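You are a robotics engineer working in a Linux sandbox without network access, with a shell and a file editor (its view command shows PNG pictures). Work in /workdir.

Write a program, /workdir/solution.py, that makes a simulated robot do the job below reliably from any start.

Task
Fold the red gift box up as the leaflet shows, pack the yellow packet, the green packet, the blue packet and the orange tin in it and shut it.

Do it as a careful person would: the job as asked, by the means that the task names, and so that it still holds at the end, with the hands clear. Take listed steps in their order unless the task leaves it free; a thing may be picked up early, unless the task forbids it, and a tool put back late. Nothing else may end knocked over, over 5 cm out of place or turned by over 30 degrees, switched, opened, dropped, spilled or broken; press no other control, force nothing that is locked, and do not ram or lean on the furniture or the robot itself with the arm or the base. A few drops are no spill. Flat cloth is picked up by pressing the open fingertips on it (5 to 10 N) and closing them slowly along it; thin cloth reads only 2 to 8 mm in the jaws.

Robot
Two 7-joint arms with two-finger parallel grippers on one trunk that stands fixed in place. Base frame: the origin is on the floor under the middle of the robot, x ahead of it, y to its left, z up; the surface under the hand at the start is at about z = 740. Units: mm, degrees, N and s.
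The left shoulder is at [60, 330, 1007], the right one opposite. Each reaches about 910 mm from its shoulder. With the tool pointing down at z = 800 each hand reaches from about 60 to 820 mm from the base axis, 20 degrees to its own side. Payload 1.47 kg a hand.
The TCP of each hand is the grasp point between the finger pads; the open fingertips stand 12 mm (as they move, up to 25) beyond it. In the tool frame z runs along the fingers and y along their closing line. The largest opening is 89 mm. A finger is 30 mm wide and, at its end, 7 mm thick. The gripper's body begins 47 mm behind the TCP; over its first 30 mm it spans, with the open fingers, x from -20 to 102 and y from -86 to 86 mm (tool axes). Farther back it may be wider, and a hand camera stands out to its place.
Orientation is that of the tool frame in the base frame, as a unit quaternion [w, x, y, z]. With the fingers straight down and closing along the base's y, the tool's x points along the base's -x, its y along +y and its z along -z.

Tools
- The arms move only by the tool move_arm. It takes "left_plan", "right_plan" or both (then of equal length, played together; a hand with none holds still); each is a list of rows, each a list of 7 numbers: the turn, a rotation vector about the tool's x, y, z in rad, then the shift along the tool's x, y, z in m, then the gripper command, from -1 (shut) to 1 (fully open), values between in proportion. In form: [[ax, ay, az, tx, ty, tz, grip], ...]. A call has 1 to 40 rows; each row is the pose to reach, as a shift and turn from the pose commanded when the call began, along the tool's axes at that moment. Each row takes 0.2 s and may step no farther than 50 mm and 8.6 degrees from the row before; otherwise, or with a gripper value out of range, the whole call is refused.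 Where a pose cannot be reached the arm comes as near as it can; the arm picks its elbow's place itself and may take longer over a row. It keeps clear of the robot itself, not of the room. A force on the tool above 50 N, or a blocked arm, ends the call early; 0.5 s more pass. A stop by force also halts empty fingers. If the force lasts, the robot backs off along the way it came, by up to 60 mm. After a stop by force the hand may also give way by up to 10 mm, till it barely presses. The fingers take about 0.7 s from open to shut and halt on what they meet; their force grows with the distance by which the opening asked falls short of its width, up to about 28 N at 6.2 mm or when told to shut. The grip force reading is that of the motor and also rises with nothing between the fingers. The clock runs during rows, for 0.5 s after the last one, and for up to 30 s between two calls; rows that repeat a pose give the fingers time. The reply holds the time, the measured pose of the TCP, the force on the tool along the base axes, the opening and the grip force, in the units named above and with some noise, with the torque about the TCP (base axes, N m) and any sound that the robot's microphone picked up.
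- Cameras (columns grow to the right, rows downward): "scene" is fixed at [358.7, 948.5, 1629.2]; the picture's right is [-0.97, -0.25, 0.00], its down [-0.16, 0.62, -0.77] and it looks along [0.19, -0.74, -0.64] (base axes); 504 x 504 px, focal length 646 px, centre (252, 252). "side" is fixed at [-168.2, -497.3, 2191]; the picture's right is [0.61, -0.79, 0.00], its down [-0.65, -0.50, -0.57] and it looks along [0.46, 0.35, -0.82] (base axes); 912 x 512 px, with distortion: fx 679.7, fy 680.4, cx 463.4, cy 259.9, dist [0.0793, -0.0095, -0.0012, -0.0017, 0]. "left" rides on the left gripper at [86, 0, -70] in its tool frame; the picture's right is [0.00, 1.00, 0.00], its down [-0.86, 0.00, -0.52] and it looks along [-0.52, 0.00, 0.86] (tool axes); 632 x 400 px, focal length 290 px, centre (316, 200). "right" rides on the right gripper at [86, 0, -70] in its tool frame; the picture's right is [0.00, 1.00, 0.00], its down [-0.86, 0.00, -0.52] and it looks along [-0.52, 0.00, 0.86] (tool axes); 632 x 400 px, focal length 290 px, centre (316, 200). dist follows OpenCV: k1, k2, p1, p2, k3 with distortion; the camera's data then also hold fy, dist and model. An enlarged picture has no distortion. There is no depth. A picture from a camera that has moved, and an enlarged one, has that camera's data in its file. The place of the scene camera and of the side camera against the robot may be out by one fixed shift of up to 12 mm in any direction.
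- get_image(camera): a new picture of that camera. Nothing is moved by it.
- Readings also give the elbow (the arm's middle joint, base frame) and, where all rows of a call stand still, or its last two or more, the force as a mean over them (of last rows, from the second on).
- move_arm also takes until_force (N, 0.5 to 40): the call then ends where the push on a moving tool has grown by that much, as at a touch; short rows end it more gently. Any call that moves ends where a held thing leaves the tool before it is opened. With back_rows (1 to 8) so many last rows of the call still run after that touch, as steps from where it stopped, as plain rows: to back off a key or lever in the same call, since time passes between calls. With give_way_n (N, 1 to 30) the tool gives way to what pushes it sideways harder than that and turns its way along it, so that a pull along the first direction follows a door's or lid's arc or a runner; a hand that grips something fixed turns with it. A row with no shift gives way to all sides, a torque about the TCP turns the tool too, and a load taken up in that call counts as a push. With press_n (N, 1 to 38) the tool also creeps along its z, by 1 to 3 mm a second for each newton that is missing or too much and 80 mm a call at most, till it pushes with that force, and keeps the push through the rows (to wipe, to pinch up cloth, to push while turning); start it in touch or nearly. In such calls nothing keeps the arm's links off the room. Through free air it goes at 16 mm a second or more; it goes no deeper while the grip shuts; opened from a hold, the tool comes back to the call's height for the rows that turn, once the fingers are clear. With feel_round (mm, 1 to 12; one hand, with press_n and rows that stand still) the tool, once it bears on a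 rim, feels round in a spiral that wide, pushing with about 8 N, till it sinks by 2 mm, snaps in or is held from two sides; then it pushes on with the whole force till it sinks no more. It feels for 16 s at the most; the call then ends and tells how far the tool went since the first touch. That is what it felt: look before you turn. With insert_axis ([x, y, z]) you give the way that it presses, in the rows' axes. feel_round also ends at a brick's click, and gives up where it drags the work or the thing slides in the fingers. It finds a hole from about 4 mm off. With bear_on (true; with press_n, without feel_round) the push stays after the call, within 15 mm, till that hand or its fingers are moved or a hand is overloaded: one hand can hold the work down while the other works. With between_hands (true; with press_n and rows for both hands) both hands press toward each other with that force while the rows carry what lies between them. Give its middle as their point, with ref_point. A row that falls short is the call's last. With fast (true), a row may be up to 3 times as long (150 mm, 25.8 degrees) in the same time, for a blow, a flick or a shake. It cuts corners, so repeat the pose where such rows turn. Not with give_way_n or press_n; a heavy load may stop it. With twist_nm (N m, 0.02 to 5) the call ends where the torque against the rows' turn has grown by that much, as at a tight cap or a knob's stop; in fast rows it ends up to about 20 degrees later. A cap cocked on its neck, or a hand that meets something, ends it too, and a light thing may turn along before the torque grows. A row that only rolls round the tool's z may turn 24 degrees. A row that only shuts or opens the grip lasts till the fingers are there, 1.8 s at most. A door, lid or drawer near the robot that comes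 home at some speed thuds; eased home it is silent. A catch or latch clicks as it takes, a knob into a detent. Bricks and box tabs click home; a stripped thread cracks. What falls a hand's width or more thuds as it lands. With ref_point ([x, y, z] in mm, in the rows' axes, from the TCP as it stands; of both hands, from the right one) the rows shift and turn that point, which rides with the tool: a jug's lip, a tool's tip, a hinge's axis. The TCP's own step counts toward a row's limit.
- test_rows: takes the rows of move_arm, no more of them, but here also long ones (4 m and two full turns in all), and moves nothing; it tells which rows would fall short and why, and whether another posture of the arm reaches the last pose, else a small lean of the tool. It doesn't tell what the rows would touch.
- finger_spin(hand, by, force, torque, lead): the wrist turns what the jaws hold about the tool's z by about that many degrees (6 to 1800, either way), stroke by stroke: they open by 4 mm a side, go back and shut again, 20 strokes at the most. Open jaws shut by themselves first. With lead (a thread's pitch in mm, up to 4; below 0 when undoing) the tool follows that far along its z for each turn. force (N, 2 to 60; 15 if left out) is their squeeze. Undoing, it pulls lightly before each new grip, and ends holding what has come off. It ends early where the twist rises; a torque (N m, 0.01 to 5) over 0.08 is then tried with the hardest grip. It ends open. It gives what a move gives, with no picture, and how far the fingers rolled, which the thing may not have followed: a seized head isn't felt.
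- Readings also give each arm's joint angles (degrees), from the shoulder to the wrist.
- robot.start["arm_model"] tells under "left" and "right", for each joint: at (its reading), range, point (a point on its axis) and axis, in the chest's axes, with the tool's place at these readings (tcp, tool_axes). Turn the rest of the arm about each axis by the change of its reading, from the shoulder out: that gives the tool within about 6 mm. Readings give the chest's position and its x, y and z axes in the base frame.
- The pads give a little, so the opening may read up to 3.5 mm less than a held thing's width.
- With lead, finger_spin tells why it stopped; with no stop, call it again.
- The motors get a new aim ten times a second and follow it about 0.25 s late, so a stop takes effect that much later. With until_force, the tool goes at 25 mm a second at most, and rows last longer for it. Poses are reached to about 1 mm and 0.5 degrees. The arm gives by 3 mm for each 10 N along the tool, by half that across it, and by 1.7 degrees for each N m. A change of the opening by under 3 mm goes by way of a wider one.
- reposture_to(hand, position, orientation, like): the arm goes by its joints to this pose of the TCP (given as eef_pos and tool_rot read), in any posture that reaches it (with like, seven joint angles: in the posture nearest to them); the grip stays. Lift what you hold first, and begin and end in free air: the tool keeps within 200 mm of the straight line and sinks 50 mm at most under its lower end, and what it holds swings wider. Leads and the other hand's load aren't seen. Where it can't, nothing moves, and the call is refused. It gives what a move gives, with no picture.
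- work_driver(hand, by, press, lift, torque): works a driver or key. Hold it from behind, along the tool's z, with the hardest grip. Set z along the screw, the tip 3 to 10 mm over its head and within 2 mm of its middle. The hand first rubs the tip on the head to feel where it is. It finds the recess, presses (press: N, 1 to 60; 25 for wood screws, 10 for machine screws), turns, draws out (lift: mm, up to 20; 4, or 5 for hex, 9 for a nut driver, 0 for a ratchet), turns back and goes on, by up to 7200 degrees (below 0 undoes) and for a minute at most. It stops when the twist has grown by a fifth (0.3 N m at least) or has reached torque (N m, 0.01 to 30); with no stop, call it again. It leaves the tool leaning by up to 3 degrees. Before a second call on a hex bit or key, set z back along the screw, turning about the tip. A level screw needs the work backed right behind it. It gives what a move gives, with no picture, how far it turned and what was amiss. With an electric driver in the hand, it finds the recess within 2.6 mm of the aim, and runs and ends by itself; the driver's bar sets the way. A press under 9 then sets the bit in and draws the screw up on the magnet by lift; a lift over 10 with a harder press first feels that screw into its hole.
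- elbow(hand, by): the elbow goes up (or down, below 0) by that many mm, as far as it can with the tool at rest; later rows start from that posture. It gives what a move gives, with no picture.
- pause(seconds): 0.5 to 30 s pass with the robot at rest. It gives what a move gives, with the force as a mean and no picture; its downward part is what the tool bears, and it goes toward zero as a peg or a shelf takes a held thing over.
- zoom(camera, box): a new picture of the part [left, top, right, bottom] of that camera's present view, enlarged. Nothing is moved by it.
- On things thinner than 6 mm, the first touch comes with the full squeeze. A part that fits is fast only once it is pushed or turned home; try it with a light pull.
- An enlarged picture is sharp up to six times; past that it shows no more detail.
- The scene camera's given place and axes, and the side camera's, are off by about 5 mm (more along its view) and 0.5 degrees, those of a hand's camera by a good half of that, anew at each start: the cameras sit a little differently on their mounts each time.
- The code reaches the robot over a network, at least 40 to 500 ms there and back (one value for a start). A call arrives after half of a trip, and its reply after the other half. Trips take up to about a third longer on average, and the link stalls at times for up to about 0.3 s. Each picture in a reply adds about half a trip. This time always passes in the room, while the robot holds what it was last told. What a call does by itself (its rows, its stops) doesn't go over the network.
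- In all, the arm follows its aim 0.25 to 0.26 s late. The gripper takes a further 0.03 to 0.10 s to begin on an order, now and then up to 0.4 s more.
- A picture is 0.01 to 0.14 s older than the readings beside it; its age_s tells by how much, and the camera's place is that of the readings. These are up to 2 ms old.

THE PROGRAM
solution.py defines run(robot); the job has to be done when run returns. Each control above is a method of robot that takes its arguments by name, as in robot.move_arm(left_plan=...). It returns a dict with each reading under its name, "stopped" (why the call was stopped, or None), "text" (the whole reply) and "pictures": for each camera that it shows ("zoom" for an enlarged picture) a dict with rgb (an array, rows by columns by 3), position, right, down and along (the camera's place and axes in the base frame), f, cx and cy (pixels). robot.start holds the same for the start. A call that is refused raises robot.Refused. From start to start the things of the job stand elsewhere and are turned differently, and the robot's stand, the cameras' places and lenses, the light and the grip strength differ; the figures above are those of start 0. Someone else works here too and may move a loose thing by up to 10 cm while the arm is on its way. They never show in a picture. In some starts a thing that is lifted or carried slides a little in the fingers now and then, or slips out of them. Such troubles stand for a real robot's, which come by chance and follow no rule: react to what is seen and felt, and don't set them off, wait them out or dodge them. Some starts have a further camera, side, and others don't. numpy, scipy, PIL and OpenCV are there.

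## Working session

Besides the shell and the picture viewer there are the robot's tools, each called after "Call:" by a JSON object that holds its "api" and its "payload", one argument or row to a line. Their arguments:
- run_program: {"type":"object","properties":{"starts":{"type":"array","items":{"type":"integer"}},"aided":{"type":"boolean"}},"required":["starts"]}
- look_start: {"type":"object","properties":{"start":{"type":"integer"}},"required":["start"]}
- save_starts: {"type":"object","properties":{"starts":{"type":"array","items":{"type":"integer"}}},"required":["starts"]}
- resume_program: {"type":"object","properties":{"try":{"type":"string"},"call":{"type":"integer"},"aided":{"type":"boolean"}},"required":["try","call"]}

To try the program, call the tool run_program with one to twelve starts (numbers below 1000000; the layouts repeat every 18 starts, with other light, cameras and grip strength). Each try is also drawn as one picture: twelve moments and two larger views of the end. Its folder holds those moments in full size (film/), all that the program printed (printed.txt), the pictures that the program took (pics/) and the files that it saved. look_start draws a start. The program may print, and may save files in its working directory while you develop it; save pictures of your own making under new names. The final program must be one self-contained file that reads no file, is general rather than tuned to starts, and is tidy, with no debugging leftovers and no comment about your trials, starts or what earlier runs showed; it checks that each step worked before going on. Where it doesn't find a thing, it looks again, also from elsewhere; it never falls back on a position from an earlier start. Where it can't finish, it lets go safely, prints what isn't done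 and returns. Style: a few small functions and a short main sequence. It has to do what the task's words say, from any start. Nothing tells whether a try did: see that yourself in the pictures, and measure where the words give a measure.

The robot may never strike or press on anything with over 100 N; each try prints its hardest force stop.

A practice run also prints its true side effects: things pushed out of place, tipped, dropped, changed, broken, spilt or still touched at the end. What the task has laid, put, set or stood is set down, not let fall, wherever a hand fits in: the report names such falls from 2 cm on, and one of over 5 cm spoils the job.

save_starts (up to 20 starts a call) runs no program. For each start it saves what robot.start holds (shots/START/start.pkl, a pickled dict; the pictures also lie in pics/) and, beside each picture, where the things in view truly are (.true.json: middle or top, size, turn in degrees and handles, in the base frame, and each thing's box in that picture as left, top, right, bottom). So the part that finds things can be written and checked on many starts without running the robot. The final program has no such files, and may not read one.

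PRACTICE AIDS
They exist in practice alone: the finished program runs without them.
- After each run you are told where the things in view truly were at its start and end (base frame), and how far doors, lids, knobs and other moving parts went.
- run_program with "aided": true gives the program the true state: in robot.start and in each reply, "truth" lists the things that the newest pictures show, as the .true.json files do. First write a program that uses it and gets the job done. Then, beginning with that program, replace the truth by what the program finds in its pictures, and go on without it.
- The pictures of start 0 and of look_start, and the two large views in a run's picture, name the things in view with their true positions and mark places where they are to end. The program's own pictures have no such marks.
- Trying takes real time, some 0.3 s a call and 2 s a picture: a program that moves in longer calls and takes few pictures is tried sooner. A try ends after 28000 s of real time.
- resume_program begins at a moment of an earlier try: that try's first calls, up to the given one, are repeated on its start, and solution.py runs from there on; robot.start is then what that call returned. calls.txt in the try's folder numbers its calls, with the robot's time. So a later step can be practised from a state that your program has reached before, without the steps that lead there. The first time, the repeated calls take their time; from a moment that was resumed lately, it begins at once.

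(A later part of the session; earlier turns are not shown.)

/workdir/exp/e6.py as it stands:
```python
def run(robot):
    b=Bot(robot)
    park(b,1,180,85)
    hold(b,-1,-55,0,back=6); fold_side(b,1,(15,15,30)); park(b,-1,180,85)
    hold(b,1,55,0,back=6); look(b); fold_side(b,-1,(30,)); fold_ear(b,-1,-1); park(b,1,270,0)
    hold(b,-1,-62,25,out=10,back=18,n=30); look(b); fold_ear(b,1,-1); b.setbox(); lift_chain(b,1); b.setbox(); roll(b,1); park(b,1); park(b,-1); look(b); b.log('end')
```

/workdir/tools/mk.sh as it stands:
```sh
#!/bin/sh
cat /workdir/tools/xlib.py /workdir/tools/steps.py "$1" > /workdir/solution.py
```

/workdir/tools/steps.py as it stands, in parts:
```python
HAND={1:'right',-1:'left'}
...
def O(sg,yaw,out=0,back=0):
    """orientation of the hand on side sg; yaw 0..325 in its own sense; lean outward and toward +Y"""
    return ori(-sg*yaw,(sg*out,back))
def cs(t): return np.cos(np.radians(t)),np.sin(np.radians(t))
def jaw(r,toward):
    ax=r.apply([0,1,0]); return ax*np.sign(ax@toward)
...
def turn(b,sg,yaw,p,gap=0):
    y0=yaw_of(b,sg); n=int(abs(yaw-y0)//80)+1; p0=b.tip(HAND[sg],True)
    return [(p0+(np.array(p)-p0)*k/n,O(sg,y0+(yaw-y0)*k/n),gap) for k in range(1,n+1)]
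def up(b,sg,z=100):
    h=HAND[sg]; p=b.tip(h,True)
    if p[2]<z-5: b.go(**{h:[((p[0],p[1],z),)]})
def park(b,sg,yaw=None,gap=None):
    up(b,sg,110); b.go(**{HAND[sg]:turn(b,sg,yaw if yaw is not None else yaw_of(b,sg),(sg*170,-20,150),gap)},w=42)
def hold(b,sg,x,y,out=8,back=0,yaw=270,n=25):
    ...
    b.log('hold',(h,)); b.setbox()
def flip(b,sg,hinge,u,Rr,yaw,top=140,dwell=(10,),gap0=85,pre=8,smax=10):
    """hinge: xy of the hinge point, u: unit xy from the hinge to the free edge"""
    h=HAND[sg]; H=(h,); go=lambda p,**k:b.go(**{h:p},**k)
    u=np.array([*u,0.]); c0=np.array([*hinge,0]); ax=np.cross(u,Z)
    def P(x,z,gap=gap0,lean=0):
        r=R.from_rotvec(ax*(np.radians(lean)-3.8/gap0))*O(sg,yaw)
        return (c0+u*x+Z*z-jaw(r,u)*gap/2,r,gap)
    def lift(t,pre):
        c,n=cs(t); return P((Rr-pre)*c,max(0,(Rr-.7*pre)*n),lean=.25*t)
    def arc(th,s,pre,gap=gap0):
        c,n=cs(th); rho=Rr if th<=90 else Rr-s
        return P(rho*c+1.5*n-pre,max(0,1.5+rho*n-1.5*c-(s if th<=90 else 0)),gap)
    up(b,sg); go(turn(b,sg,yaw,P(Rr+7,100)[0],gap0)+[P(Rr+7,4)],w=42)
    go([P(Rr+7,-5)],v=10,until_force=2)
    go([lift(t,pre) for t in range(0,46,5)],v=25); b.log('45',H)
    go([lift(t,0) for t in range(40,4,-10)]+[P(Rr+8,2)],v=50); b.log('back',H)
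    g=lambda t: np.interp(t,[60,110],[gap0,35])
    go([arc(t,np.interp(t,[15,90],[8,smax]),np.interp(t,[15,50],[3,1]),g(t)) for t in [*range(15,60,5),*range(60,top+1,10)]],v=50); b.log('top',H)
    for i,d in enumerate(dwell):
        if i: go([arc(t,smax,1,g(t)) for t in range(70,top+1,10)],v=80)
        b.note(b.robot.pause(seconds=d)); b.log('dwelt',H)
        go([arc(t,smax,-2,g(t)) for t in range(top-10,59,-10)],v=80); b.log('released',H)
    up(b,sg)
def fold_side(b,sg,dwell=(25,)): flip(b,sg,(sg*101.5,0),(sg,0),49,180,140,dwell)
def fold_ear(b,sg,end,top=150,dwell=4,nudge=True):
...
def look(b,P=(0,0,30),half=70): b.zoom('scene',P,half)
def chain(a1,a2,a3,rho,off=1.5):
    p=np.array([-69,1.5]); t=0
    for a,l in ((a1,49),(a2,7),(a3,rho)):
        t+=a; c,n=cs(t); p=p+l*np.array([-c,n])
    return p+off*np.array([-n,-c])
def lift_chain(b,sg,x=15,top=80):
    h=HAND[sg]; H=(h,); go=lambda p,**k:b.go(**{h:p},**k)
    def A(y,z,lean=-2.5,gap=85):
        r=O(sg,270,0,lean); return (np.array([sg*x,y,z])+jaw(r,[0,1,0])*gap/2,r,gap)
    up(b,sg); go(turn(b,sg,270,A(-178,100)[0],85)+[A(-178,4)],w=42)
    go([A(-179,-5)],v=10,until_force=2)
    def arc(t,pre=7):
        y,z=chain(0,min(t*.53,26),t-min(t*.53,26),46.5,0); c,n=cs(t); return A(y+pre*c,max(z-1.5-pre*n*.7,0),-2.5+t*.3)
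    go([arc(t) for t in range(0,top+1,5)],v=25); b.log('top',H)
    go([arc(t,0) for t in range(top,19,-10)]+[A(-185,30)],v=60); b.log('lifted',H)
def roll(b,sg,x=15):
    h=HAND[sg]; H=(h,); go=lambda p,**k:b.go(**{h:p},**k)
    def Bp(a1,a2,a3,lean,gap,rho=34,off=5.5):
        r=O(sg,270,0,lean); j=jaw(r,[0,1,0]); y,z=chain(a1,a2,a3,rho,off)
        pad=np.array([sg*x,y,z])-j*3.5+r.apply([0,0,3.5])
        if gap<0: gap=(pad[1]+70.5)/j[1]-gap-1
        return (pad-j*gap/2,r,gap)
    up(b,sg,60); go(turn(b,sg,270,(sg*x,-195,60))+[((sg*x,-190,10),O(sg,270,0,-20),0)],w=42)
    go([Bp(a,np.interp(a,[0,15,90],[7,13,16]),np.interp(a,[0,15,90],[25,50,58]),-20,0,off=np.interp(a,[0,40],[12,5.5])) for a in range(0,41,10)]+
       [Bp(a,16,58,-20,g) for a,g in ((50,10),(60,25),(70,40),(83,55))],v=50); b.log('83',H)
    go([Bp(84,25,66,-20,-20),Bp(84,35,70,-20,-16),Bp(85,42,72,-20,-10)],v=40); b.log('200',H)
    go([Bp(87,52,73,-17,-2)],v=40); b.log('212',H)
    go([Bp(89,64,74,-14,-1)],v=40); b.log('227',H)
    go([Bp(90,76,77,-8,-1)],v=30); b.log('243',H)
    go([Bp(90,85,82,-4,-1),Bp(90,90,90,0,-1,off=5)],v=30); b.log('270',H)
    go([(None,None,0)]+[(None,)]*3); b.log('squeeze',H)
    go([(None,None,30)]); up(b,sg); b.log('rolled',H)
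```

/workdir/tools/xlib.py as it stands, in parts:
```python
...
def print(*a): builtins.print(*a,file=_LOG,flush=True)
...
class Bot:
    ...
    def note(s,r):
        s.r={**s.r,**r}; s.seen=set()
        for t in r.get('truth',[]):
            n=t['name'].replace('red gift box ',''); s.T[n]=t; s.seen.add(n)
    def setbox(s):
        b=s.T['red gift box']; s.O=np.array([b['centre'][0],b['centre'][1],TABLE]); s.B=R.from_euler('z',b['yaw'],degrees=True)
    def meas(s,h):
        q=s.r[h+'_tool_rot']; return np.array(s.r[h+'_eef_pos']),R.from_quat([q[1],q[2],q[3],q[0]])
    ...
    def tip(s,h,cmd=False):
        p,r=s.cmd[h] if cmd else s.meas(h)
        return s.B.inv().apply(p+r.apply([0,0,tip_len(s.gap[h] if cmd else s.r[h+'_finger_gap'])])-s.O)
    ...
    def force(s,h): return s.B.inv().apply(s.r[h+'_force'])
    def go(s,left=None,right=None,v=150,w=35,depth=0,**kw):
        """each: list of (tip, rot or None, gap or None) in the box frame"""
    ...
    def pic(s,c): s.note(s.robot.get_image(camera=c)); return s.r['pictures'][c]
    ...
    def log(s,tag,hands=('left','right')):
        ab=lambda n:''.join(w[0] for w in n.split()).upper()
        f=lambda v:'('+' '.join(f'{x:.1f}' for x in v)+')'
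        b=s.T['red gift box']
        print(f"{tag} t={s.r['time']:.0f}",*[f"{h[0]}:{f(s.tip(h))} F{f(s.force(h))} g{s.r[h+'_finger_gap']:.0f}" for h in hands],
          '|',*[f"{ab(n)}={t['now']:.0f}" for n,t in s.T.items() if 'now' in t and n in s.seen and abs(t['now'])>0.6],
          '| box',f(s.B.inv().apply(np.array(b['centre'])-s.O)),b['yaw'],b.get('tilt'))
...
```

```bash
cd /workdir; tools/lg; tail -3 runs/025*/calls.txt; ls runs/025*/pics
```

```text
/workdir/runs/025_start0
   ! touch
hold t=20 l:(-54.9 0.1 4.4) F(0.5 -1.7 25.7) g0 | | box (-0.0 1.0 1.0) -91.0 0
   ! touch
45 t=26 r:(88.2 -2.2 26.2) F(1.1 -0.2 0.4) g85 | | box (0.0 0.0 1.0) -91.0 0
back t=28 r:(115.7 -1.8 4.7) F(0.7 -1.0 -0.1) g85 | | box (0.0 0.0 1.0) -91.0 0
top t=33 r:(52.8 -2.1 29.8) F(-0.1 -0.1 -0.1) g35 | | box (0.0 0.0 1.0) -91.0 0
dwelt t=48 r:(52.8 -2.5 29.0) F(0.1 -0.1 -0.5) g35 | | box (0.0 0.0 1.0) -91.0 0
released t=50 r:(84.9 -2.6 37.0) F(-0.4 0.3 0.5) g85 | | box (0.0 0.0 1.0) -91.0 0
dwelt t=68 r:(54.2 -3.0 29.5) F(-0.5 0.6 -0.7) g34 | | box (0.0 0.0 1.0) -91.0 0
released t=70 r:(85.4 -0.7 36.5) F(-0.6 -0.0 -0.8) g85 | | box (0.0 0.0 1.0) -91.0 0
dwelt t=103 r:(54.3 -1.7 28.3) F(0.2 -0.8 0.0) g34 | | box (0.0 0.0 1.0) -91.0 0
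released t=106 r:(85.4 -2.6 36.6) F(-0.2 -0.5 0.2) g85 | | box (0.0 0.0 1.0) -91.0 0
   resync left [-0.9 -5.6 -0. ]
   ! touch
hold t=122 r:(52.1 -0.9 4.4) F(1.7 -2.9 25.7) g0 | | box (-2.0 -1.0 1.0) -91.0 0
   ! touch
45 t=129 l:(-90.4 -0.2 25.0) F(0.1 1.4 -1.3) g85 | | box (0.0 0.0 1.0) -91.0 0
back t=131 l:(-117.3 1.2 3.8) F(-0.2 -0.0 -0.1) g85 | | box (0.0 0.0 1.0) -91.0 0
top t=136 l:(-54.4 -0.0 28.0) F(0.0 -0.6 0.1) g35 | | box (0.0 0.0 1.0) -91.0 0
dwelt t=166 l:(-54.7 -0.0 28.0) F(-0.3 0.5 0.5) g35 | | box (-0.0 1.0 1.0) -91.0 0
released t=168 l:(-86.6 -0.4 34.0) F(-0.4 0.1 -0.1) g85 | | box (-0.0 1.0 1.0) -91.0 0
ear90 t=177 l:(-64.8 -81.9 23.7) F(-0.4 0.7 -0.1) g0 | | box (-0.0 1.0 1.0) -91.0 0
ear top t=178 l:(-70.5 -38.5 23.2) F(-0.0 0.1 0.8) g0 | | box (-0.0 1.0 1.0) -91.0 0
ear done t=185 l:(-80.5 -99.4 24.5) F(0.5 0.8 0.7) g0 | | box (-0.0 1.0 1.0) -91.0 0
nudge t=188 l:(-117.6 -39.1 30.7) F(-0.4 -0.6 0.3) g0 | | box (-0.0 1.0 1.0) -91.0 0
nudged t=189 l:(-133.3 -40.8 30.3) F(-0.1 0.2 -1.0) g0 | | box (-0.0 1.0 1.0) -91.0 0
   resync right [ 4.2 -4.9 -3.8]
   ! touch
hold t=201 l:(-63.2 25.9 4.9) F(-1.2 -1.3 32.2) g0 | | box (1.0 -2.0 1.0) -91.0 0
ear90 t=206 r:(64.6 -81.4 24.5) F(0.3 0.6 0.2) g0 | | box (0.0 0.0 1.0) -91.0 0
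ear top t=208 r:(67.9 -38.6 24.9) F(-0.3 0.7 -0.1) g0 | | box (0.0 0.0 1.0) -91.0 0
ear done t=214 r:(75.6 -98.1 22.6) F(-0.7 -0.1 0.1) g0 | | box (0.0 0.0 1.0) -91.0 0
nudge t=217 r:(116.6 -39.3 30.7) F(-1.0 -0.5 0.2) g0 | | box (0.0 0.0 1.0) -91.0 0
nudged t=218 r:(132.1 -38.6 31.1) F(0.5 0.3 0.4) g0 | | box (0.0 0.0 1.0) -91.0 0
   resync right [2.8 3.5 0.4]
   ! touch
top t=229 r:(13.8 -96.2 32.2) F(3.8 -7.2 7.8) g87 | WT=37 IW=34 | box (-0.0 1.0 1.0) -91.0 0
lifted t=231 r:(15.0 -143.6 32.0) F(-0.8 -0.3 -0.5) g85 | WT=14 IW=12 | box (-0.0 1.0 1.0) -91.0 0
83 t=239 r:(13.8 -73.5 62.8) F(0.1 -0.5 2.2) g55 | WT=28 FW=92 IW=22 | box (0.0 0.0 1.0) -91.0 0
200 t=240 r:(14.1 -54.3 43.6) F(-0.5 3.4 7.2) g46 | WT=29 FW=117 IW=22 | box (0.0 0.0 1.0) -91.0 0
212 t=241 r:(14.9 -51.5 34.8) F(-0.5 0.1 4.0) g37 | WT=19 FW=134 IW=14 | box (0.0 0.0 1.0) -91.0 0
227 t=242 r:(12.9 -54.3 27.7) F(1.8 -0.9 5.1) g32 | WT=16 FW=140 IW=14 | box (0.0 0.0 1.0) -91.0 0
243 t=243 r:(11.8 -56.4 23.8) F(-0.5 -1.0 8.4) g25 | WT=16 FW=140 IW=14 | box (0.0 0.0 1.0) -91.0 0
270 t=244 r:(13.9 -66.4 14.7) F(0.6 -0.8 4.3) g10 | WT=16 FW=137 IW=14 | box (0.0 0.0 1.0) -91.0 0
squeeze t=246 r:(13.9 -66.8 13.4) F(0.1 -2.2 3.2) g0 | WT=16 FW=130 IW=14 | box (0.0 0.0 1.0) -91.0 0
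rolled t=248 r:(15.3 -67.7 98.7) F(0.2 0.2 0.6) g30 | WT=17 FW=120 IW=15 | box (0.0 0.0 1.0) -91.0 0
   resync left [-2.1 -6.2 -1.2]
end t=255 l:(-169.0 -18.7 153.3) F(0.1 -0.3 0.1) g0 r:(166.9 -21.2 149.4) F(0.9 -0.6 -0.4) g30 | WT=16 FW=78 IW=14 | box (0.1 -4.0 1.0) -90.0 0
79 252.9 s move_arm
80 255.1 s move_arm
81 255.2 s zoom
000_left.json
000_left.png
000_right.json
000_right.png
000_scene.json
000_scene.png
000_side.json
000_side.png
038_zoom.json
038_zoom.png
068_zoom.json
068_zoom.png
101_zoom.json
101_zoom.png
```

```bash
cd /workdir; head -8 runs/025_start0/calls.txt; cat > exp/e7.py <<'E'
def run(robot):
    b=Bot(robot)
    park(b,1,180,85)
    hold(b,-1,-55,0,back=6); h='right'; go=lambda p,**k:b.go(**{h:p},**k); u=np.array([1,0,0.]); ax=np.cross(u,Z); gap=85
    def rep(tag):
        p,r=b.meas(h); r=b.B.inv()*r; j=jaw(r,u)*b.r['right_finger_gap']/2; t=b.tip(h)
        print(tag,'A',t+j,'Bz %.1f'%(t-j)[2],'F',b.force(h),'g',b.r['right_finger_gap'],'RS',b.T['right side']['now'])
    b.pic('scene')
    for l0,dz,pre in ((2.5,0,8),(2.5,-3,8),(4,0,8),(4,-3,8),(4,-6,8),(6,-3,8),(4,-3,12)):
        print('---',l0,dz,pre); b.setbox()
        def P(x,z,lean=0):
            r=R.from_rotvec(ax*np.radians(lean-l0))*O(1,180)
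            return (u*(101.5+x)+Z*z-jaw(r,u)*gap/2,r,gap)
        go([P(56,30),P(56,4)]); go([P(56,-5)],v=10,until_force=2); rep('touch')
        go([P(55,dz),P(49-pre,dz)],v=25); rep('pre')
        for t in (5,10,15):
            c,n=cs(t); go([P((49-pre)*c,(49-.7*pre)*n,.25*t)],v=25); rep(t)
        go([P(58,10)])
E
tools/mk.sh exp/e7.py
```

```text
1 5.6 s move_arm
2 14.0 s move_arm
3 15.5 s move_arm
4 16.9 s move_arm
5 18.3 s move_arm
6 19.8 s move_arm
7 22.1 s move_arm
8 23.3 s move_arm
```

Call:
{"api": "run_program", "payload": {
  "starts": [0],
  "aided": true
}}

```text
start 0: the program ran to its end; ended at 78 s after 56 calls; force stops 0; side effects: gift is still touched; picture: runs/026_start0/film.png
truly, at the start (base frame, mm): red gift box middle [554.0, 146.0, 741.0], turned -91.0 degrees; yellow packet middle [700.0, -90.0, 749.0], turned -161.0 degrees; red gift box inside top [556.0, 146.0, 743.0], turned -91.0 degrees; green packet middle [490.0, -92.0, 749.0], turned -72.0 degrees; blue packet middle [393.0, -120.0, 749.0], turned 62.0 degrees; orange tin middle [686.0, -182.0, 749.0], turned 95.0 degrees; herb basket middle [519.0, -275.0, 767.0], turned 90.0 degrees; spreader disc middle [414.0, -280.0, 748.0], turned 90.0 degrees; red gift box right front ear middle [457.0, 21.0, 741.0], turned to -0.0 degrees (shut 90.0, open 0.0); riser stem middle [634.0, -285.0, 822.0], turned 90.0 degrees; red gift box right side middle [552.0, 20.0, 741.0], turned to 0.0 degrees (shut 90.0, open 0.0); red gift box left front ear middle [461.0, 273.0, 741.0], turned to -0.0 degrees (shut 90.0, open 0.0); red gift box wall top middle [433.0, 148.0, 741.0], turned to -0.0 degrees (shut 90.0, open 0.0); red gift box front wall middle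 [460.0, 147.0, 741.0], turned to -0.0 degrees (shut 90.0, open 0.0); red gift box inner wall middle [405.0, 148.0, 741.0], turned to -0.0 degrees (shut 90.0, open 0.0); red tea plaque middle [384.0, -390.0, 766.0], turned -90.0 degrees
truly, at the end (base frame, mm): red gift box middle [555.0, 148.0, 741.0], turned -91.0 degrees; yellow packet middle [700.0, -90.0, 749.0], turned -161.0 degrees; red gift box inside top [556.0, 148.0, 743.0], turned -91.0 degrees; green packet middle [490.0, -92.0, 749.0], turned -72.0 degrees; blue packet middle [393.0, -120.0, 749.0], turned 62.0 degrees; orange tin middle [686.0, -182.0, 749.0], turned 95.0 degrees; red gift box right side middle [553.0, 22.0, 742.0], turned to 0.0 degrees (shut 90.0, open 0.0); red gift box left side middle [556.0, 274.0, 742.0], turned to 0.1 degrees (shut 90.0, open 0.0); red gift box right back ear middle [646.0, 21.0, 742.0], turned to 0.1 degrees (shut 90.0, open 0.0); red gift box right front ear middle [458.0, 23.0, 742.0], turned to 0.0 degrees (shut 90.0, open 0.0); red gift box back wall middle [648.0, 147.0, 741.0], turned to 0.1 degrees (shut 90.0, open 0.0); red gift box front wall middle [461.0, 149.0, 742.0], turned to 0.0 degrees (shut 90.0, open 0.0); red gift box left back ear middle [650.0, 272.0, 742.0], turned to 0.1 degrees (shut 90.0, open 0.0); red gift box left front ear middle [461.0, 275.0, 742.0], turned to 0.0 degrees (shut 90.0, open 0.0); red gift box wall top middle [433.0, 150.0, 742.0], turned to -0.0 degrees (shut 90.0, open 0.0); red gift box inner wall middle [406.0, 150.0, 742.0], turned to -0.0 degrees (shut 90.0, open 0.0)
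truly, parts that move: red gift box right front ear turns from 90 (shut) to 0 (open) degrees: -0 at the start, -0 to -0 on the way, 0 at the end; red gift box right side turns from 90 (shut) to 0 (open) degrees: 0 at the start, 0 to 13.9 on the way, 0 at the end; red gift box left front ear turns from 90 (shut) to 0 (open) degrees: -0 at the start, -0 to -0 on the way, 0 at the end; red gift box wall top turns from 90 (shut) to 0 (open) degrees: -0 at the start, -0 to -0 on the way, -0 at the end; red gift box front wall turns from 90 (shut) to 0 (open) degrees: -0 at the start, -0 to -0 on the way, 0 at the end; red gift box inner wall turns from 90 (shut) to 0 (open) degrees: -0 at the start, -0 to -0 on the way, -0 at the end; red gift box right back ear turns from 90 (shut) to 0 (open) degrees: 0 at the start, 0 to 0.1 on the way, 0.1 at the end; red gift box back wall turns from 90 (shut) to 0 (open) degrees: -0 at the start, -0 to 0.1 on the way, 0.1 at the end
```

```bash
cd /workdir; tools/lg | grep -v '! touch'
```

```text
/workdir/runs/026_start0
hold t=18 l:(-54.9 0.5 4.3) F(-0.8 -0.0 25.5) g0 | | box (0.0 0.0 1.0) -91.0 0
--- 2.5 0 8
touch A [159.7  -1.    0.5] Bz 3.6 F [ 0.8 -1.3 -0.7] g 85.2 RS 0.0
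pre A [150.   -0.9   0.4] Bz 3.5 F [ 8.2 -4.8  3.9] g 87.2 RS -0.0
5 A [149.8  -1.    2.9] Bz 4.4 F [ 6.5 -2.4 -0.1] g 86.7 RS 2.9
10 A [149.8  -0.9   6.1] Bz 6.0 F [ 7.4 -2.2  0.1] g 86.7 RS 6.5
15 A [149.1  -0.6   9.8] Bz 7.2 F [ 7.4 -0.3 -0.5] g 86.7 RS 10.9
--- 2.5 -3 8
touch A [158.1  -1.7   0.5] Bz 4.2 F [-0.5  0.2  0.1] g 85.1 RS 0.0
pre A [149.8   2.7   0.3] Bz 3.1 F [11.  -4.1  7.9] g 86.8 RS 0.0
   ! stopped in row 2 (right hand): the held thing left the tool; the commanded pose is now the measured one
5 A [149.4   2.3   4.3] Bz 5.1 F [ 6.2  0.7 -1.3] g 86.3 RS 4.6
10 A [148.7   1.7   8. ] Bz 7.5 F [ 7.5  1.3 -0.4] g 86.3 RS 9.2
15 A [147.7   1.6  12.1] Bz 9.9 F [ 6.9  1.4 -1.5] g 86.3 RS 13.9
--- 4 0 8
touch A [157.    0.2   0.5] Bz 6.3 F [-0.3  0.4 -0.8] g 85.3 RS 0.0
pre A [150.4   0.9   0.3] Bz 5.2 F [ 8.3 -3.4  3.4] g 87.2 RS -0.0
5 A [150.1   1.2   1.8] Bz 5.6 F [ 8.9 -0.6 -0.4] g 87.0 RS 1.7
10 A [149.9   1.6   5.3] Bz 6.8 F [ 8.8 -1.2 -0.4] g 87.0 RS 5.7
15 A [149.1   1.8   8.1] Bz 8.1 F [ 8.9 -0.9  0.3] g 86.3 RS 9.5
--- 4 -3 8
touch A [156.9   0.1   0.5] Bz 6.6 F [-0.5  0.5  0.7] g 85.1 RS 0.0
pre A [149.7   2.    0. ] Bz 5.2 F [ 7.5 -0.5  3.8] g 86.6 RS -0.0
5 A [150.1   1.8   2.3] Bz 5.8 F [ 7.6 -0.7  0. ] g 86.5 RS 2.4
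10 A [149.6   1.8   6.6] Bz 8.1 F [ 7.3 -2.4 -1. ] g 86.5 RS 7.3
15 A [148.9   1.9   9.4] Bz 8.9 F [ 5.4 -0.  -1.8] g 85.8 RS 10.8
--- 4 -6 8
   resync right [1.9 4.2 2.4]
touch A [157.6  -0.2   0.5] Bz 6.1 F [0.6 0.7 0.6] g 85.5 RS 0.0
pre A [150.1   3.4   0.3] Bz 5.2 F [ 7.  -2.7 11. ] g 87.9 RS -0.0
5 A [149.4   2.3   2. ] Bz 6.0 F [ 6.2  1.9 -0.4] g 86.0 RS 2.1
10 A [149.2   2.2   5.5] Bz 7.7 F [ 7.4  1.6 -1.5] g 86.0 RS 6.4
15 A [148.7   2.1   8.4] Bz 8.2 F [ 6.9 -0.6 -0.5] g 86.0 RS 9.6
--- 6 -3 8
touch A [158.1  -0.5   0.7] Bz 9.7 F [ 0.2  1.7 -0.2] g 85.3 RS 0.0
pre A [149.6   2.5   0.5] Bz 8.7 F [ 6.9 -1.9  5.8] g 87.3 RS -0.0
5 A [149.6   2.5   2.5] Bz 8.9 F [ 7.4 -0.3 -1.4] g 86.5 RS 2.3
10 A [149.3   2.6   6.8] Bz 11.8 F [ 6.7  1.1 -0.2] g 86.5 RS 7.2
15 A [148.6   2.4  10. ] Bz 12.8 F [ 5.1 -0.  -1.7] g 86.0 RS 11.1
--- 4 -3 12
touch A [157.2   1.8   0.3] Bz 6.2 F [0.3 0.2 0.4] g 85.1 RS 0.0
pre A [149.6   0.6   0.4] Bz 4.6 F [12.7 -4.7  7.3] g 88.2 RS -0.0
5 A [149.8   0.6   1.2] Bz 4.4 F [10.4 -0.1  0.4] g 86.8 RS 1.3
10 A [149.2   0.6   5.2] Bz 6.2 F [11.8 -1.6  0.2] g 86.8 RS 5.6
15 A [148.3   1.2   8.1] Bz 7.3 F [12.  -1.3  0.7] g 86.8 RS 9.4
```

```bash
cd /workdir
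python3 - <<'E'
s=open('tools/steps.py').read()
a=s.index('def flip'); e=s.index('def fold_side')
s=s[:a]+'''def prise(b,sg,c0,u,edge,yaw,top,gap=85,want=12.5,roll=.2):
    """c0: point on the table; u: outward; edge(t)->(x,z) of the edge's middle at total angle t"""
    h=HAND[sg]; H=(h,); go=lambda p,**k:b.go(**{h:p},**k); ax=np.cross(u,Z)
    def P(x,z,lean=0):
        r=R.from_rotvec(ax*np.radians(lean-3.6*85/gap))*O(sg,yaw)
        return (c0+u*x+Z*z-jaw(r,u)*gap/2,r,gap)
    def lift(t,pre):
        c,n=cs(t); x,z=edge(t); return P(x-pre*c,max(-3,z-1.5-.7*pre*n),roll*t)
    def push(t):
        c,n=cs(t); f=b.force(h); return f@u*c+f[2]*n
    x0=edge(0)[0]
    for attempt in range(4):
        up(b,sg,40 if attempt else 100); go(turn(b,sg,yaw,P(x0+8,40 if attempt else 100)[0],gap)+[P(x0+8,4)],w=42)
        go([P(x0+8,-5)],v=10,until_force=2)
        pre=8; go([P(x0+6,-3),P(x0-pre,-3)],v=25)
        for k in range(3):
            if abs(push(0)-want)<2: break
            pre+=np.clip((want-push(0))/1.1,-3,5); go([P(x0-pre,-3)],v=25)
        f0=push(0); go([lift(t,pre) for t in range(4,21,4)],v=25); f1=push(14)
        if f1>3:
            pre+=np.clip((want-1-f1)/1.1,-2,4); go([lift(t,pre) for t in range(20,top+1,5)],v=25)
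        b.log(f'prise pre={pre:.1f} f0={f0:.1f} f1={f1:.1f} f2={push(top):.1f}',H)
        if push(top)>2.5: break
    go([lift(t,0) for t in range(top-5,14,-10)]+[P(x0+8,edge(15)[1]-5)],v=60); b.log('prised',H)
def flip(b,sg,hinge,u,Rr,yaw,top=140,dwell=(10,),gap0=85,smax=10):
    h=HAND[sg]; H=(h,); go=lambda p,**k:b.go(**{h:p},**k)
    u=np.array([*u,0.]); c0=np.array([*hinge,0]); r=R.from_rotvec(np.cross(u,Z)*np.radians(-3))*O(sg,yaw)
    def arc(th,s,pre,gap=gap0):
        c,n=cs(th); rho=Rr if th<=90 else Rr-s
        return (c0+u*(rho*c+1.5*n-pre)+Z*max(1,1.5+rho*n-1.5*c-(s if th<=90 else 0))-jaw(r,u)*gap/2,r,gap)
    prise(b,sg,c0,u,lambda t:(Rr*cs(t)[0],1.5+Rr*cs(t)[1]),yaw,45,gap0)
    g=lambda t: np.interp(t,[60,110],[gap0,35])
    go([arc(10,8,-8)]+[arc(t,np.interp(t,[15,90],[8,smax]),np.interp(t,[15,50],[4,1]),g(t)) for t in [*range(15,60,5),*range(60,top+1,10)]],v=50); b.log('top',H)
    for i,d in enumerate(dwell):
        if i: go([arc(t,smax,1,g(t)) for t in range(70,top+1,10)],v=80)
        b.note(b.robot.pause(seconds=d)); b.log('dwelt',H)
        go([arc(t,smax,-2,g(t)) for t in range(top-10,59,-10)],v=80); b.log('released',H)
    up(b,sg)
'''+s[e:]
a=s.index('def lift_chain'); e=s.index('def roll')
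s=s[:a]+'''def lift_chain(b,sg,x=15,top=80):
    def edge(t):
        y,z=chain(0,t*.52,t*.48,46.5,0); return -y,z
    prise(b,sg,np.array([sg*x,0,0.]),np.array([0,-1.,0]),edge,270,top,want=11,roll=.3)
'''+s[e:]
s=s.replace("np.interp(a,[0,15,90],[7,13,16]),np.interp(a,[0,15,90],[25,50,58])","np.interp(a,[0,15,90],[14,25,30]),np.interp(a,[0,15,90],[14,25,30])")
s=s.replace("[Bp(a,16,58,-20,g) for a,g in ((50,10),(60,25),(70,40),(83,55))]","[Bp(a,30,30,-20,g) for a,g in ((50,10),(60,25),(70,40),(83,55))]")
s=s.replace("Bp(84,25,66,-20,-20),Bp(84,35,70,-20,-16),Bp(85,42,72,-20,-10)","Bp(84,38,38,-20,-22),Bp(84,46,45,-20,-20),Bp(84,53,52,-20,-16),Bp(85,58,56,-20,-10)")
s=s.replace("Bp(87,52,73,-17,-2)","Bp(87,64,61,-17,-2)").replace("Bp(89,64,74,-14,-1)","Bp(89,71,67,-14,-1)").replace("Bp(90,76,77,-8,-1)","Bp(90,78,75,-8,-1)")
open('tools/steps.py','w').write(s)
E
sed -i 's/n=25/n=30/' tools/steps.py; tools/mk.sh exp/e6.py
```

```text
(no output)
```

Call:
{"api": "run_program", "payload": {
  "starts": [0],
  "aided": true
}}

```text
start 0: the program ran to its end; ended at 263 s after 88 calls; force stops 0; side effects: none; picture: runs/027_start0/film.png
truly, at the start (base frame, mm): red gift box middle [554.0, 146.0, 741.0], turned -91.0 degrees; yellow packet middle [700.0, -90.0, 749.0], turned -161.0 degrees; red gift box inside top [556.0, 146.0, 743.0], turned -91.0 degrees; green packet middle [490.0, -92.0, 749.0], turned -72.0 degrees; blue packet middle [393.0, -120.0, 749.0], turned 62.0 degrees; orange tin middle [686.0, -182.0, 749.0], turned 95.0 degrees; herb basket middle [519.0, -275.0, 767.0], turned 90.0 degrees; spreader disc middle [414.0, -280.0, 748.0], turned 90.0 degrees; red gift box right front ear middle [457.0, 21.0, 741.0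], turned to -0.0 degrees (shut 90.0, open 0.0); riser stem middle [634.0, -285.0, 822.0], turned 90.0 degrees; red gift box right side middle [552.0, 20.0, 741.0], turned to 0.0 degrees (shut 90.0, open 0.0); red gift box left front ear middle [461.0, 273.0, 741.0], turned to -0.0 degrees (shut 90.0, open 0.0); red gift box wall top middle [433.0, 148.0, 741.0], turned to -0.0 degrees (shut 90.0, open 0.0); red gift box front wall middle [460.0, 147.0, 741.0], turned to -0.0 degrees (shut 90.0, open 0.0); red gift box inner wall middle [405.0, 148.0, 741.0], turned to -0.0 degrees (shut 90.0, open 0.0); red tea plaque middle [384.0, -390.0, 766.0], turned -90.0 degrees
truly, at the end (base frame, mm): red gift box middle [541.0, 146.0, 741.0], turned -90.0 degrees; yellow packet middle [700.0, -90.0, 749.0], turned -161.0 degrees; red gift box inside top [542.0, 146.0, 743.0], turned -90.0 degrees; green packet middle [490.0, -92.0, 749.0], turned -72.0 degrees; blue packet middle [393.0, -120.0, 749.0], turned 62.0 degrees; orange tin middle [686.0, -182.0, 749.0], turned 95.0 degrees; red gift box left side middle [540.0, 252.0, 766.0], turned to 80.0 degrees (shut 90.0, open 0.0); red gift box right side middle [542.0, 41.0, 766.0], turned to 81.3 degrees (shut 90.0, open 0.0); red gift box left front ear middle [473.0, 222.0, 771.0], turned to 87.0 degrees (shut 90.0, open 0.0); red gift box right front ear middle [474.0, 69.0, 770.0], turned to 87.2 degrees (shut 90.0, open 0.0); red gift box left back ear middle [633.0, 253.0, 766.0], turned to -0.2 degrees (shut 90.0, open 0.0); red gift box right back ear middle [635.0, 41.0, 766.0], turned to -1.0 degrees (shut 90.0, open 0.0); red gift box inner wall middle [459.0, 145.0, 799.0], turned to 64.8 degrees (shut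 90.0, open 0.0); red gift box wall top middle [440.0, 145.0, 783.0], turned to 31.5 degrees (shut 90.0, open 0.0); red gift box front wall middle [456.0, 145.0, 760.0], turned to 50.0 degrees (shut 90.0, open 0.0); red gift box back wall middle [635.0, 147.0, 741.0], turned to 0.0 degrees (shut 90.0, open 0.0)
truly, parts that move: red gift box right front ear turns from 90 (shut) to 0 (open) degrees: -0 at the start, -3.5 to 150.1 on the way, 87.2 at the end; red gift box right side turns from 90 (shut) to 0 (open) degrees: 0 at the start, 0 to 136.2 on the way, 81.3 at the end; red gift box left front ear turns from 90 (shut) to 0 (open) degrees: -0 at the start, -0.1 to 150.6 on the way, 87 at the end; red gift box wall top turns from 90 (shut) to 0 (open) degrees: -0 at the start, -0 to 60.1 on the way, 31.5 at the end; red gift box front wall turns from 90 (shut) to 0 (open) degrees: -0 at the start, -0.1 to 91 on the way, 50 at the end; red gift box inner wall turns from 90 (shut) to 0 (open) degrees: -0 at the start, -0 to 119.4 on the way, 64.8 at the end; red gift box right back ear turns from 90 (shut) to 0 (open) degrees: 0 at the start, -3.5 to 0.1 on the way, -1 at the end; red gift box back wall turns from 90 (shut) to 0 (open) degrees: -0 at the start, -0 to 0.6 on the way, 0 at the end
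```

```bash
cd /workdir; tools/lg | grep -v '! touch' | sed 's/ [LR]BE=-1//g'; tail -3 runs/027*/calls.txt
```

```text
/workdir/runs/027_start0
hold t=18 l:(-54.0 0.1 4.2) F(-0.8 -1.3 30.4) g0 | | box (-0.0 1.0 1.0) -91.0 0
   resync right [ 3.6  1.1 -2.9]
prise pre=12.4 f0=13.0 f1=12.5 f2=11.5 t=29 r:(92.8 0.8 27.0) F(10.8 -0.7 5.4) g88 | RS=41 | box (-2.0 -0.0 1.0) -91.0 0
prised t=31 r:(115.2 -1.0 12.6) F(1.0 -0.2 0.3) g85 | RS=16 | box (-2.0 -0.0 1.0) -91.0 0
top t=36 r:(53.6 -0.3 31.4) F(4.3 -0.4 3.1) g35 | RFE=-1 RS=135 | box (-2.0 -0.0 1.0) -91.0 0
dwelt t=51 r:(53.4 -0.3 31.2) F(3.0 -0.7 2.3) g35 | RFE=-3 RS=136 RBE=-3 | box (-2.0 -0.0 1.0) -91.0 0
released t=53 r:(85.5 -0.8 35.2) F(0.3 0.5 -0.5) g85 | RFE=-1 RS=81 | box (-2.0 -0.0 1.0) -91.0 0
dwelt t=71 r:(54.2 -0.8 30.8) F(1.6 0.8 3.3) g35 | RFE=-2 RS=135 RBE=-2 | box (-2.0 -0.0 1.0) -91.0 0
released t=73 r:(86.9 0.1 36.0) F(-0.1 0.2 -0.3) g85 | RFE=-1 RS=81 | box (-2.0 -0.0 1.0) -91.0 0
dwelt t=106 r:(53.5 -0.0 30.4) F(2.1 -0.6 3.3) g35 | RFE=-4 RS=136 RBE=-4 | box (-2.0 -0.0 1.0) -91.0 0
released t=109 r:(86.1 -1.4 36.2) F(0.1 0.8 -0.4) g85 | RFE=-1 RS=81 | box (-2.0 -0.0 1.0) -91.0 0
   resync left [-4.3 -7.5  0.3]
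hold t=124 r:(52.2 1.4 4.4) F(1.6 1.7 29.3) g0 | RFE=-1 RS=81 | box (-3.0 -2.1 1.0) -91.0 0
   resync left [ 4.5  1.1 -1.2]
prise pre=12.8 f0=11.9 f1=10.8 f2=9.7 t=134 l:(-93.6 0.7 27.5) F(-10.8 -0.6 2.9) g88 | RFE=-1 RS=81 LS=40 | box (1.0 -1.0 1.0) -90.0 0
prised t=135 l:(-116.0 0.0 12.8) F(0.3 -0.1 0.5) g85 | RFE=-1 RS=81 LS=15 | box (1.0 -1.0 1.0) -90.0 0
top t=140 l:(-55.6 1.8 32.6) F(-2.4 -0.0 2.0) g35 | RFE=-1 RS=81 LS=133 | box (1.0 -1.0 1.0) -90.0 0
dwelt t=171 l:(-55.1 1.0 31.4) F(-0.1 1.4 2.5) g35 | RFE=-1 RS=81 LS=134 | box (1.0 -1.0 1.0) -90.0 0
released t=173 l:(-86.8 0.2 36.9) F(-0.3 -0.2 -0.3) g85 | RFE=-1 RS=81 LS=80 | box (1.0 -1.0 1.0) -90.0 0
ear90 t=181 l:(-63.3 -83.1 25.2) F(-0.3 -0.9 0.5) g0 | RFE=-1 RS=81 LFE=90 LS=91 | box (1.0 -1.0 1.0) -90.0 0
ear top t=182 l:(-68.6 -38.1 24.9) F(0.3 -0.2 0.6) g0 | RFE=-1 RS=81 LFE=150 LS=75 | box (1.0 -1.0 1.0) -90.0 0
ear done t=189 l:(-75.3 -99.2 25.8) F(-0.6 -0.6 -0.3) g0 | RFE=-1 RS=81 LFE=87 LS=74 | box (1.0 -1.0 1.0) -90.0 0
nudge t=192 l:(-117.4 -40.4 30.5) F(-0.8 -0.2 -0.6) g0 | RFE=-1 RS=81 LFE=87 LS=89 | box (1.0 -1.0 1.0) -90.0 0
nudged t=193 l:(-132.5 -40.5 31.0) F(0.6 -0.2 -0.2) g0 | RFE=-1 RS=81 LFE=87 LS=80 | box (1.0 -2.0 1.0) -90.0 0
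   resync right [  1.4  -4.4 -10.4]
hold t=205 l:(-63.4 26.9 4.8) F(-0.7 1.8 31.0) g0 | RFE=-1 RS=81 LFE=87 LS=80 | box (3.1 -4.9 1.0) -90.0 0
ear90 t=209 r:(64.7 -83.4 26.4) F(0.7 -1.3 -0.7) g0 | RFE=87 RS=90 LFE=87 LS=80 | box (0.0 0.0 1.0) -90.0 0
ear top t=212 r:(70.6 -39.4 25.0) F(-0.8 -1.1 -0.3) g0 | RFE=150 RS=75 LFE=87 LS=80 | box (0.0 0.0 1.0) -90.0 0
ear done t=218 r:(76.3 -100.6 25.4) F(-0.2 1.1 0.2) g0 | RFE=87 RS=75 LFE=87 LS=80 | box (-0.0 -1.0 1.0) -90.0 0
nudge t=222 r:(116.5 -39.7 30.7) F(0.6 0.5 -0.2) g0 | RFE=87 RS=92 LFE=87 LS=80 | box (-0.0 -1.0 1.0) -90.0 0
nudged t=223 r:(133.4 -39.9 32.0) F(0.1 0.5 0.1) g0 | RFE=87 RS=81 LFE=87 LS=80 | box (-0.0 -1.0 1.0) -90.0 0
prise pre=6.0 f0=9.4 f1=12.2 f2=6.6 t=235 r:(14.6 -93.4 35.0) F(1.6 -5.7 5.7) g87 | RFE=87 RS=81 LFE=87 WT=53 IW=19 LS=80 | box (0.0 2.0 1.0) -90.0 0
prised t=237 r:(14.1 -136.8 11.3) F(-0.1 0.5 -0.7) g85 | RFE=87 LFE=87 WT=23 IW=4 LS=80 | box (0.0 2.0 1.0) -90.0 0
83 t=245 r:(14.2 -73.9 68.6) F(1.0 -1.0 3.0) g55 | RFE=89 RS=81 LFE=89 WT=42 FW=85 IW=12 LS=80 | box (0.0 0.0 1.0) -90.0 0
200 t=247 r:(14.6 -55.4 42.2) F(0.2 -1.0 8.6) g46 | RFE=97 RS=84 LFE=97 WT=57 FW=91 IW=40 LS=84 | box (0.0 0.0 1.0) -90.0 0
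212 t=248 r:(14.5 -52.2 36.0) F(2.3 -3.5 8.7) g37 | RFE=95 RS=85 LFE=95 WT=59 FW=91 IW=55 LS=85 | box (0.0 0.0 1.0) -90.0 0
227 t=250 r:(14.5 -54.1 25.4) F(0.8 -3.3 5.8) g34 | RFE=91 RS=86 LFE=91 WT=55 FW=89 IW=80 LS=86 | box (0.0 0.0 1.0) -90.0 0
243 t=251 r:(14.3 -57.4 20.0) F(1.6 -3.9 6.0) g27 | RFE=89 RS=86 LFE=89 WT=53 FW=88 IW=97 LS=86 | box (0.0 0.0 1.0) -90.0 0
270 t=252 r:(14.3 -62.7 17.2) F(0.2 -0.3 8.2) g16 | RFE=90 RS=87 LFE=90 WT=57 FW=89 IW=110 LS=87 | box (0.0 0.0 1.0) -90.0 0
squeeze t=254 r:(14.2 -65.8 16.0) F(2.6 -5.1 9.5) g9 | RFE=90 RS=88 LFE=90 WT=60 FW=90 IW=119 LS=88 | box (0.0 0.0 1.0) -90.0 0
rolled t=257 r:(14.3 -66.9 100.4) F(0.0 0.2 0.5) g30 | RFE=87 RS=81 LFE=87 WT=32 FW=51 IW=65 LS=80 | box (-1.0 -1.0 1.0) -90.0 0
   resync left [-3.9 -8.1 -2.4]
end t=263 l:(-167.4 -20.4 150.4) F(0.2 0.3 -0.9) g0 r:(168.0 -19.6 152.0) F(0.4 -0.2 0.0) g30 | RFE=87 RS=81 LFE=87 WT=32 FW=50 IW=65 LS=80 | box (-0.0 -8.0 1.0) -90.0 0
86 261.2 s move_arm
87 262.6 s move_arm
88 262.7 s zoom
```

```bash
cd /workdir
sed -n 62,72p runs/027_start0/calls.txt
python3 - <<'E'
s=open('tools/steps.py').read()
s=s.replace("""    go([(None,None,0)]+[(None,)]*3); b.log('squeeze',H)
""","""    go([(None,None,8)]+[(None,)]*2); b.log('pinch',H)
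    o=HAND[-sg]; up(b,-sg,90); r=O(-sg,270,22); b.go(**{o:[((-sg*72,-64,90),r,0),((-sg*72,-64,66),r,0)]})
    b.go(**{o:[((-sg*72,-64,50),)]},v=15,until_force=3); b.log('touch')
    for n in (15,25,36):
        b.go(**{o:[(None,)]*6},press_n=n); b.log(f'press {n}')
    go([(None,None,0)]+[(None,)]*2); b.log('squeeze',H); up(b,-sg)
""")
s=s.replace("def roll(b,sg,x=15)","def roll(b,sg,x=25)")
open('tools/steps.py','w').write(s)
E
cat > exp/e4.py <<'E'
def run(robot):
    b=Bot(robot); b.log('start'); hold(b,-1,-62,25,out=10,back=18,n=30); b.pic('scene'); lift_chain(b,1); b.setbox(); roll(b,1); park(b,1); park(b,-1); look(b); b.log('end')
E
tools/mk.sh exp/e4.py
```

```text
62 218.2 s move_arm
63 219.8 s move_arm
64 221.8 s move_arm
65 222.9 s move_arm
66 224.2 s move_arm
67 226.8 s move_arm
68 228.4 s move_arm
69 229.8 s move_arm
70 231.7 s move_arm
71 234.9 s move_arm
72 237.1 s move_arm
```

Call:
{"api": "resume_program", "payload": {
  "try": "027_start0",
  "call": 66,
  "aided": true
}}

```text
start 0: the program ran to its end; ended at 282 s after 39 calls; force stops 0; side effects: none; picture: runs/028_start0/film.png
truly, at the start (base frame, mm): red gift box middle [554.0, 146.0, 741.0], turned -91.0 degrees; yellow packet middle [700.0, -90.0, 749.0], turned -161.0 degrees; red gift box inside top [556.0, 146.0, 743.0], turned -91.0 degrees; green packet middle [490.0, -92.0, 749.0], turned -72.0 degrees; blue packet middle [393.0, -120.0, 749.0], turned 62.0 degrees; orange tin middle [686.0, -182.0, 749.0], turned 95.0 degrees; herb basket middle [519.0, -275.0, 767.0], turned 90.0 degrees; spreader disc middle [414.0, -280.0, 748.0], turned 90.0 degrees; red gift box right front ear middle [457.0, 21.0, 741.0], turned to -0.0 degrees (shut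 90.0, open 0.0); riser stem middle [634.0, -285.0, 822.0], turned 90.0 degrees; red gift box right side middle [552.0, 20.0, 741.0], turned to 0.0 degrees (shut 90.0, open 0.0); red gift box left front ear middle [461.0, 273.0, 741.0], turned to -0.0 degrees (shut 90.0, open 0.0); red gift box wall top middle [433.0, 148.0, 741.0], turned to -0.0 degrees (shut 90.0, open 0.0); red gift box front wall middle [460.0, 147.0, 741.0], turned to -0.0 degrees (shut 90.0, open 0.0); red gift box inner wall middle [405.0, 148.0, 741.0], turned to -0.0 degrees (shut 90.0, open 0.0); red tea plaque middle [384.0, -390.0, 766.0], turned -90.0 degrees
truly, at the end (base frame, mm): red gift box middle [544.0, 145.0, 741.0], turned -89.0 degrees; yellow packet middle [700.0, -90.0, 749.0], turned -161.0 degrees; red gift box inside top [546.0, 145.0, 743.0], turned -89.0 degrees; green packet middle [490.0, -92.0, 749.0], turned -72.0 degrees; blue packet middle [393.0, -120.0, 749.0], turned 62.0 degrees; orange tin middle [686.0, -182.0, 749.0], turned 95.0 degrees; red gift box left side middle [543.0, 247.0, 766.0], turned to 88.9 degrees (shut 90.0, open 0.0); red gift box right side middle [546.0, 43.0, 766.0], turned to 88.9 degrees (shut 90.0, open 0.0); red gift box left front ear middle [477.0, 216.0, 767.0], turned to 89.6 degrees (shut 90.0, open 0.0); red gift box right front ear middle [480.0, 71.0, 767.0], turned to 89.6 degrees (shut 90.0, open 0.0); red gift box left back ear middle [636.0, 248.0, 766.0], turned to -0.2 degrees (shut 90.0, open 0.0); red gift box right back ear middle [639.0, 44.0, 766.0], turned to -0.8 degrees (shut 90.0, open 0.0); red gift box wall top middle [478.0, 144.0, 791.0], turned to 80.4 degrees (shut 90.0, open 0.0); red gift box inner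 wall middle [482.0, 144.0, 768.0], turned to 98.7 degrees (shut 90.0, open 0.0); red gift box front wall middle [475.0, 144.0, 766.0], turned to 89.5 degrees (shut 90.0, open 0.0); red gift box back wall middle [638.0, 146.0, 741.0], turned to -0.0 degrees (shut 90.0, open 0.0)
truly, parts that move: red gift box right front ear turns from 90 (shut) to 0 (open) degrees: -0 at the start, -5.2 to 149.6 on the way, 89.6 at the end; red gift box right side turns from 90 (shut) to 0 (open) degrees: 0 at the start, 0 to 137.1 on the way, 88.9 at the end; red gift box left front ear turns from 90 (shut) to 0 (open) degrees: -0 at the start, -0.2 to 151.9 on the way, 89.6 at the end; red gift box wall top turns from 90 (shut) to 0 (open) degrees: -0 at the start, -0 to 81.9 on the way, 80.4 at the end; red gift box front wall turns from 90 (shut) to 0 (open) degrees: -0 at the start, -0.1 to 91.3 on the way, 89.5 at the end; red gift box inner wall turns from 90 (shut) to 0 (open) degrees: -0 at the start, -0 to 122.1 on the way, 98.7 at the end; red gift box right back ear turns from 90 (shut) to 0 (open) degrees: 0 at the start, -5.2 to 0.1 on the way, -0.8 at the end; red gift box back wall turns from 90 (shut) to 0 (open) degrees: -0 at the start, -0.1 to 0.3 on the way, -0 at the end
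```

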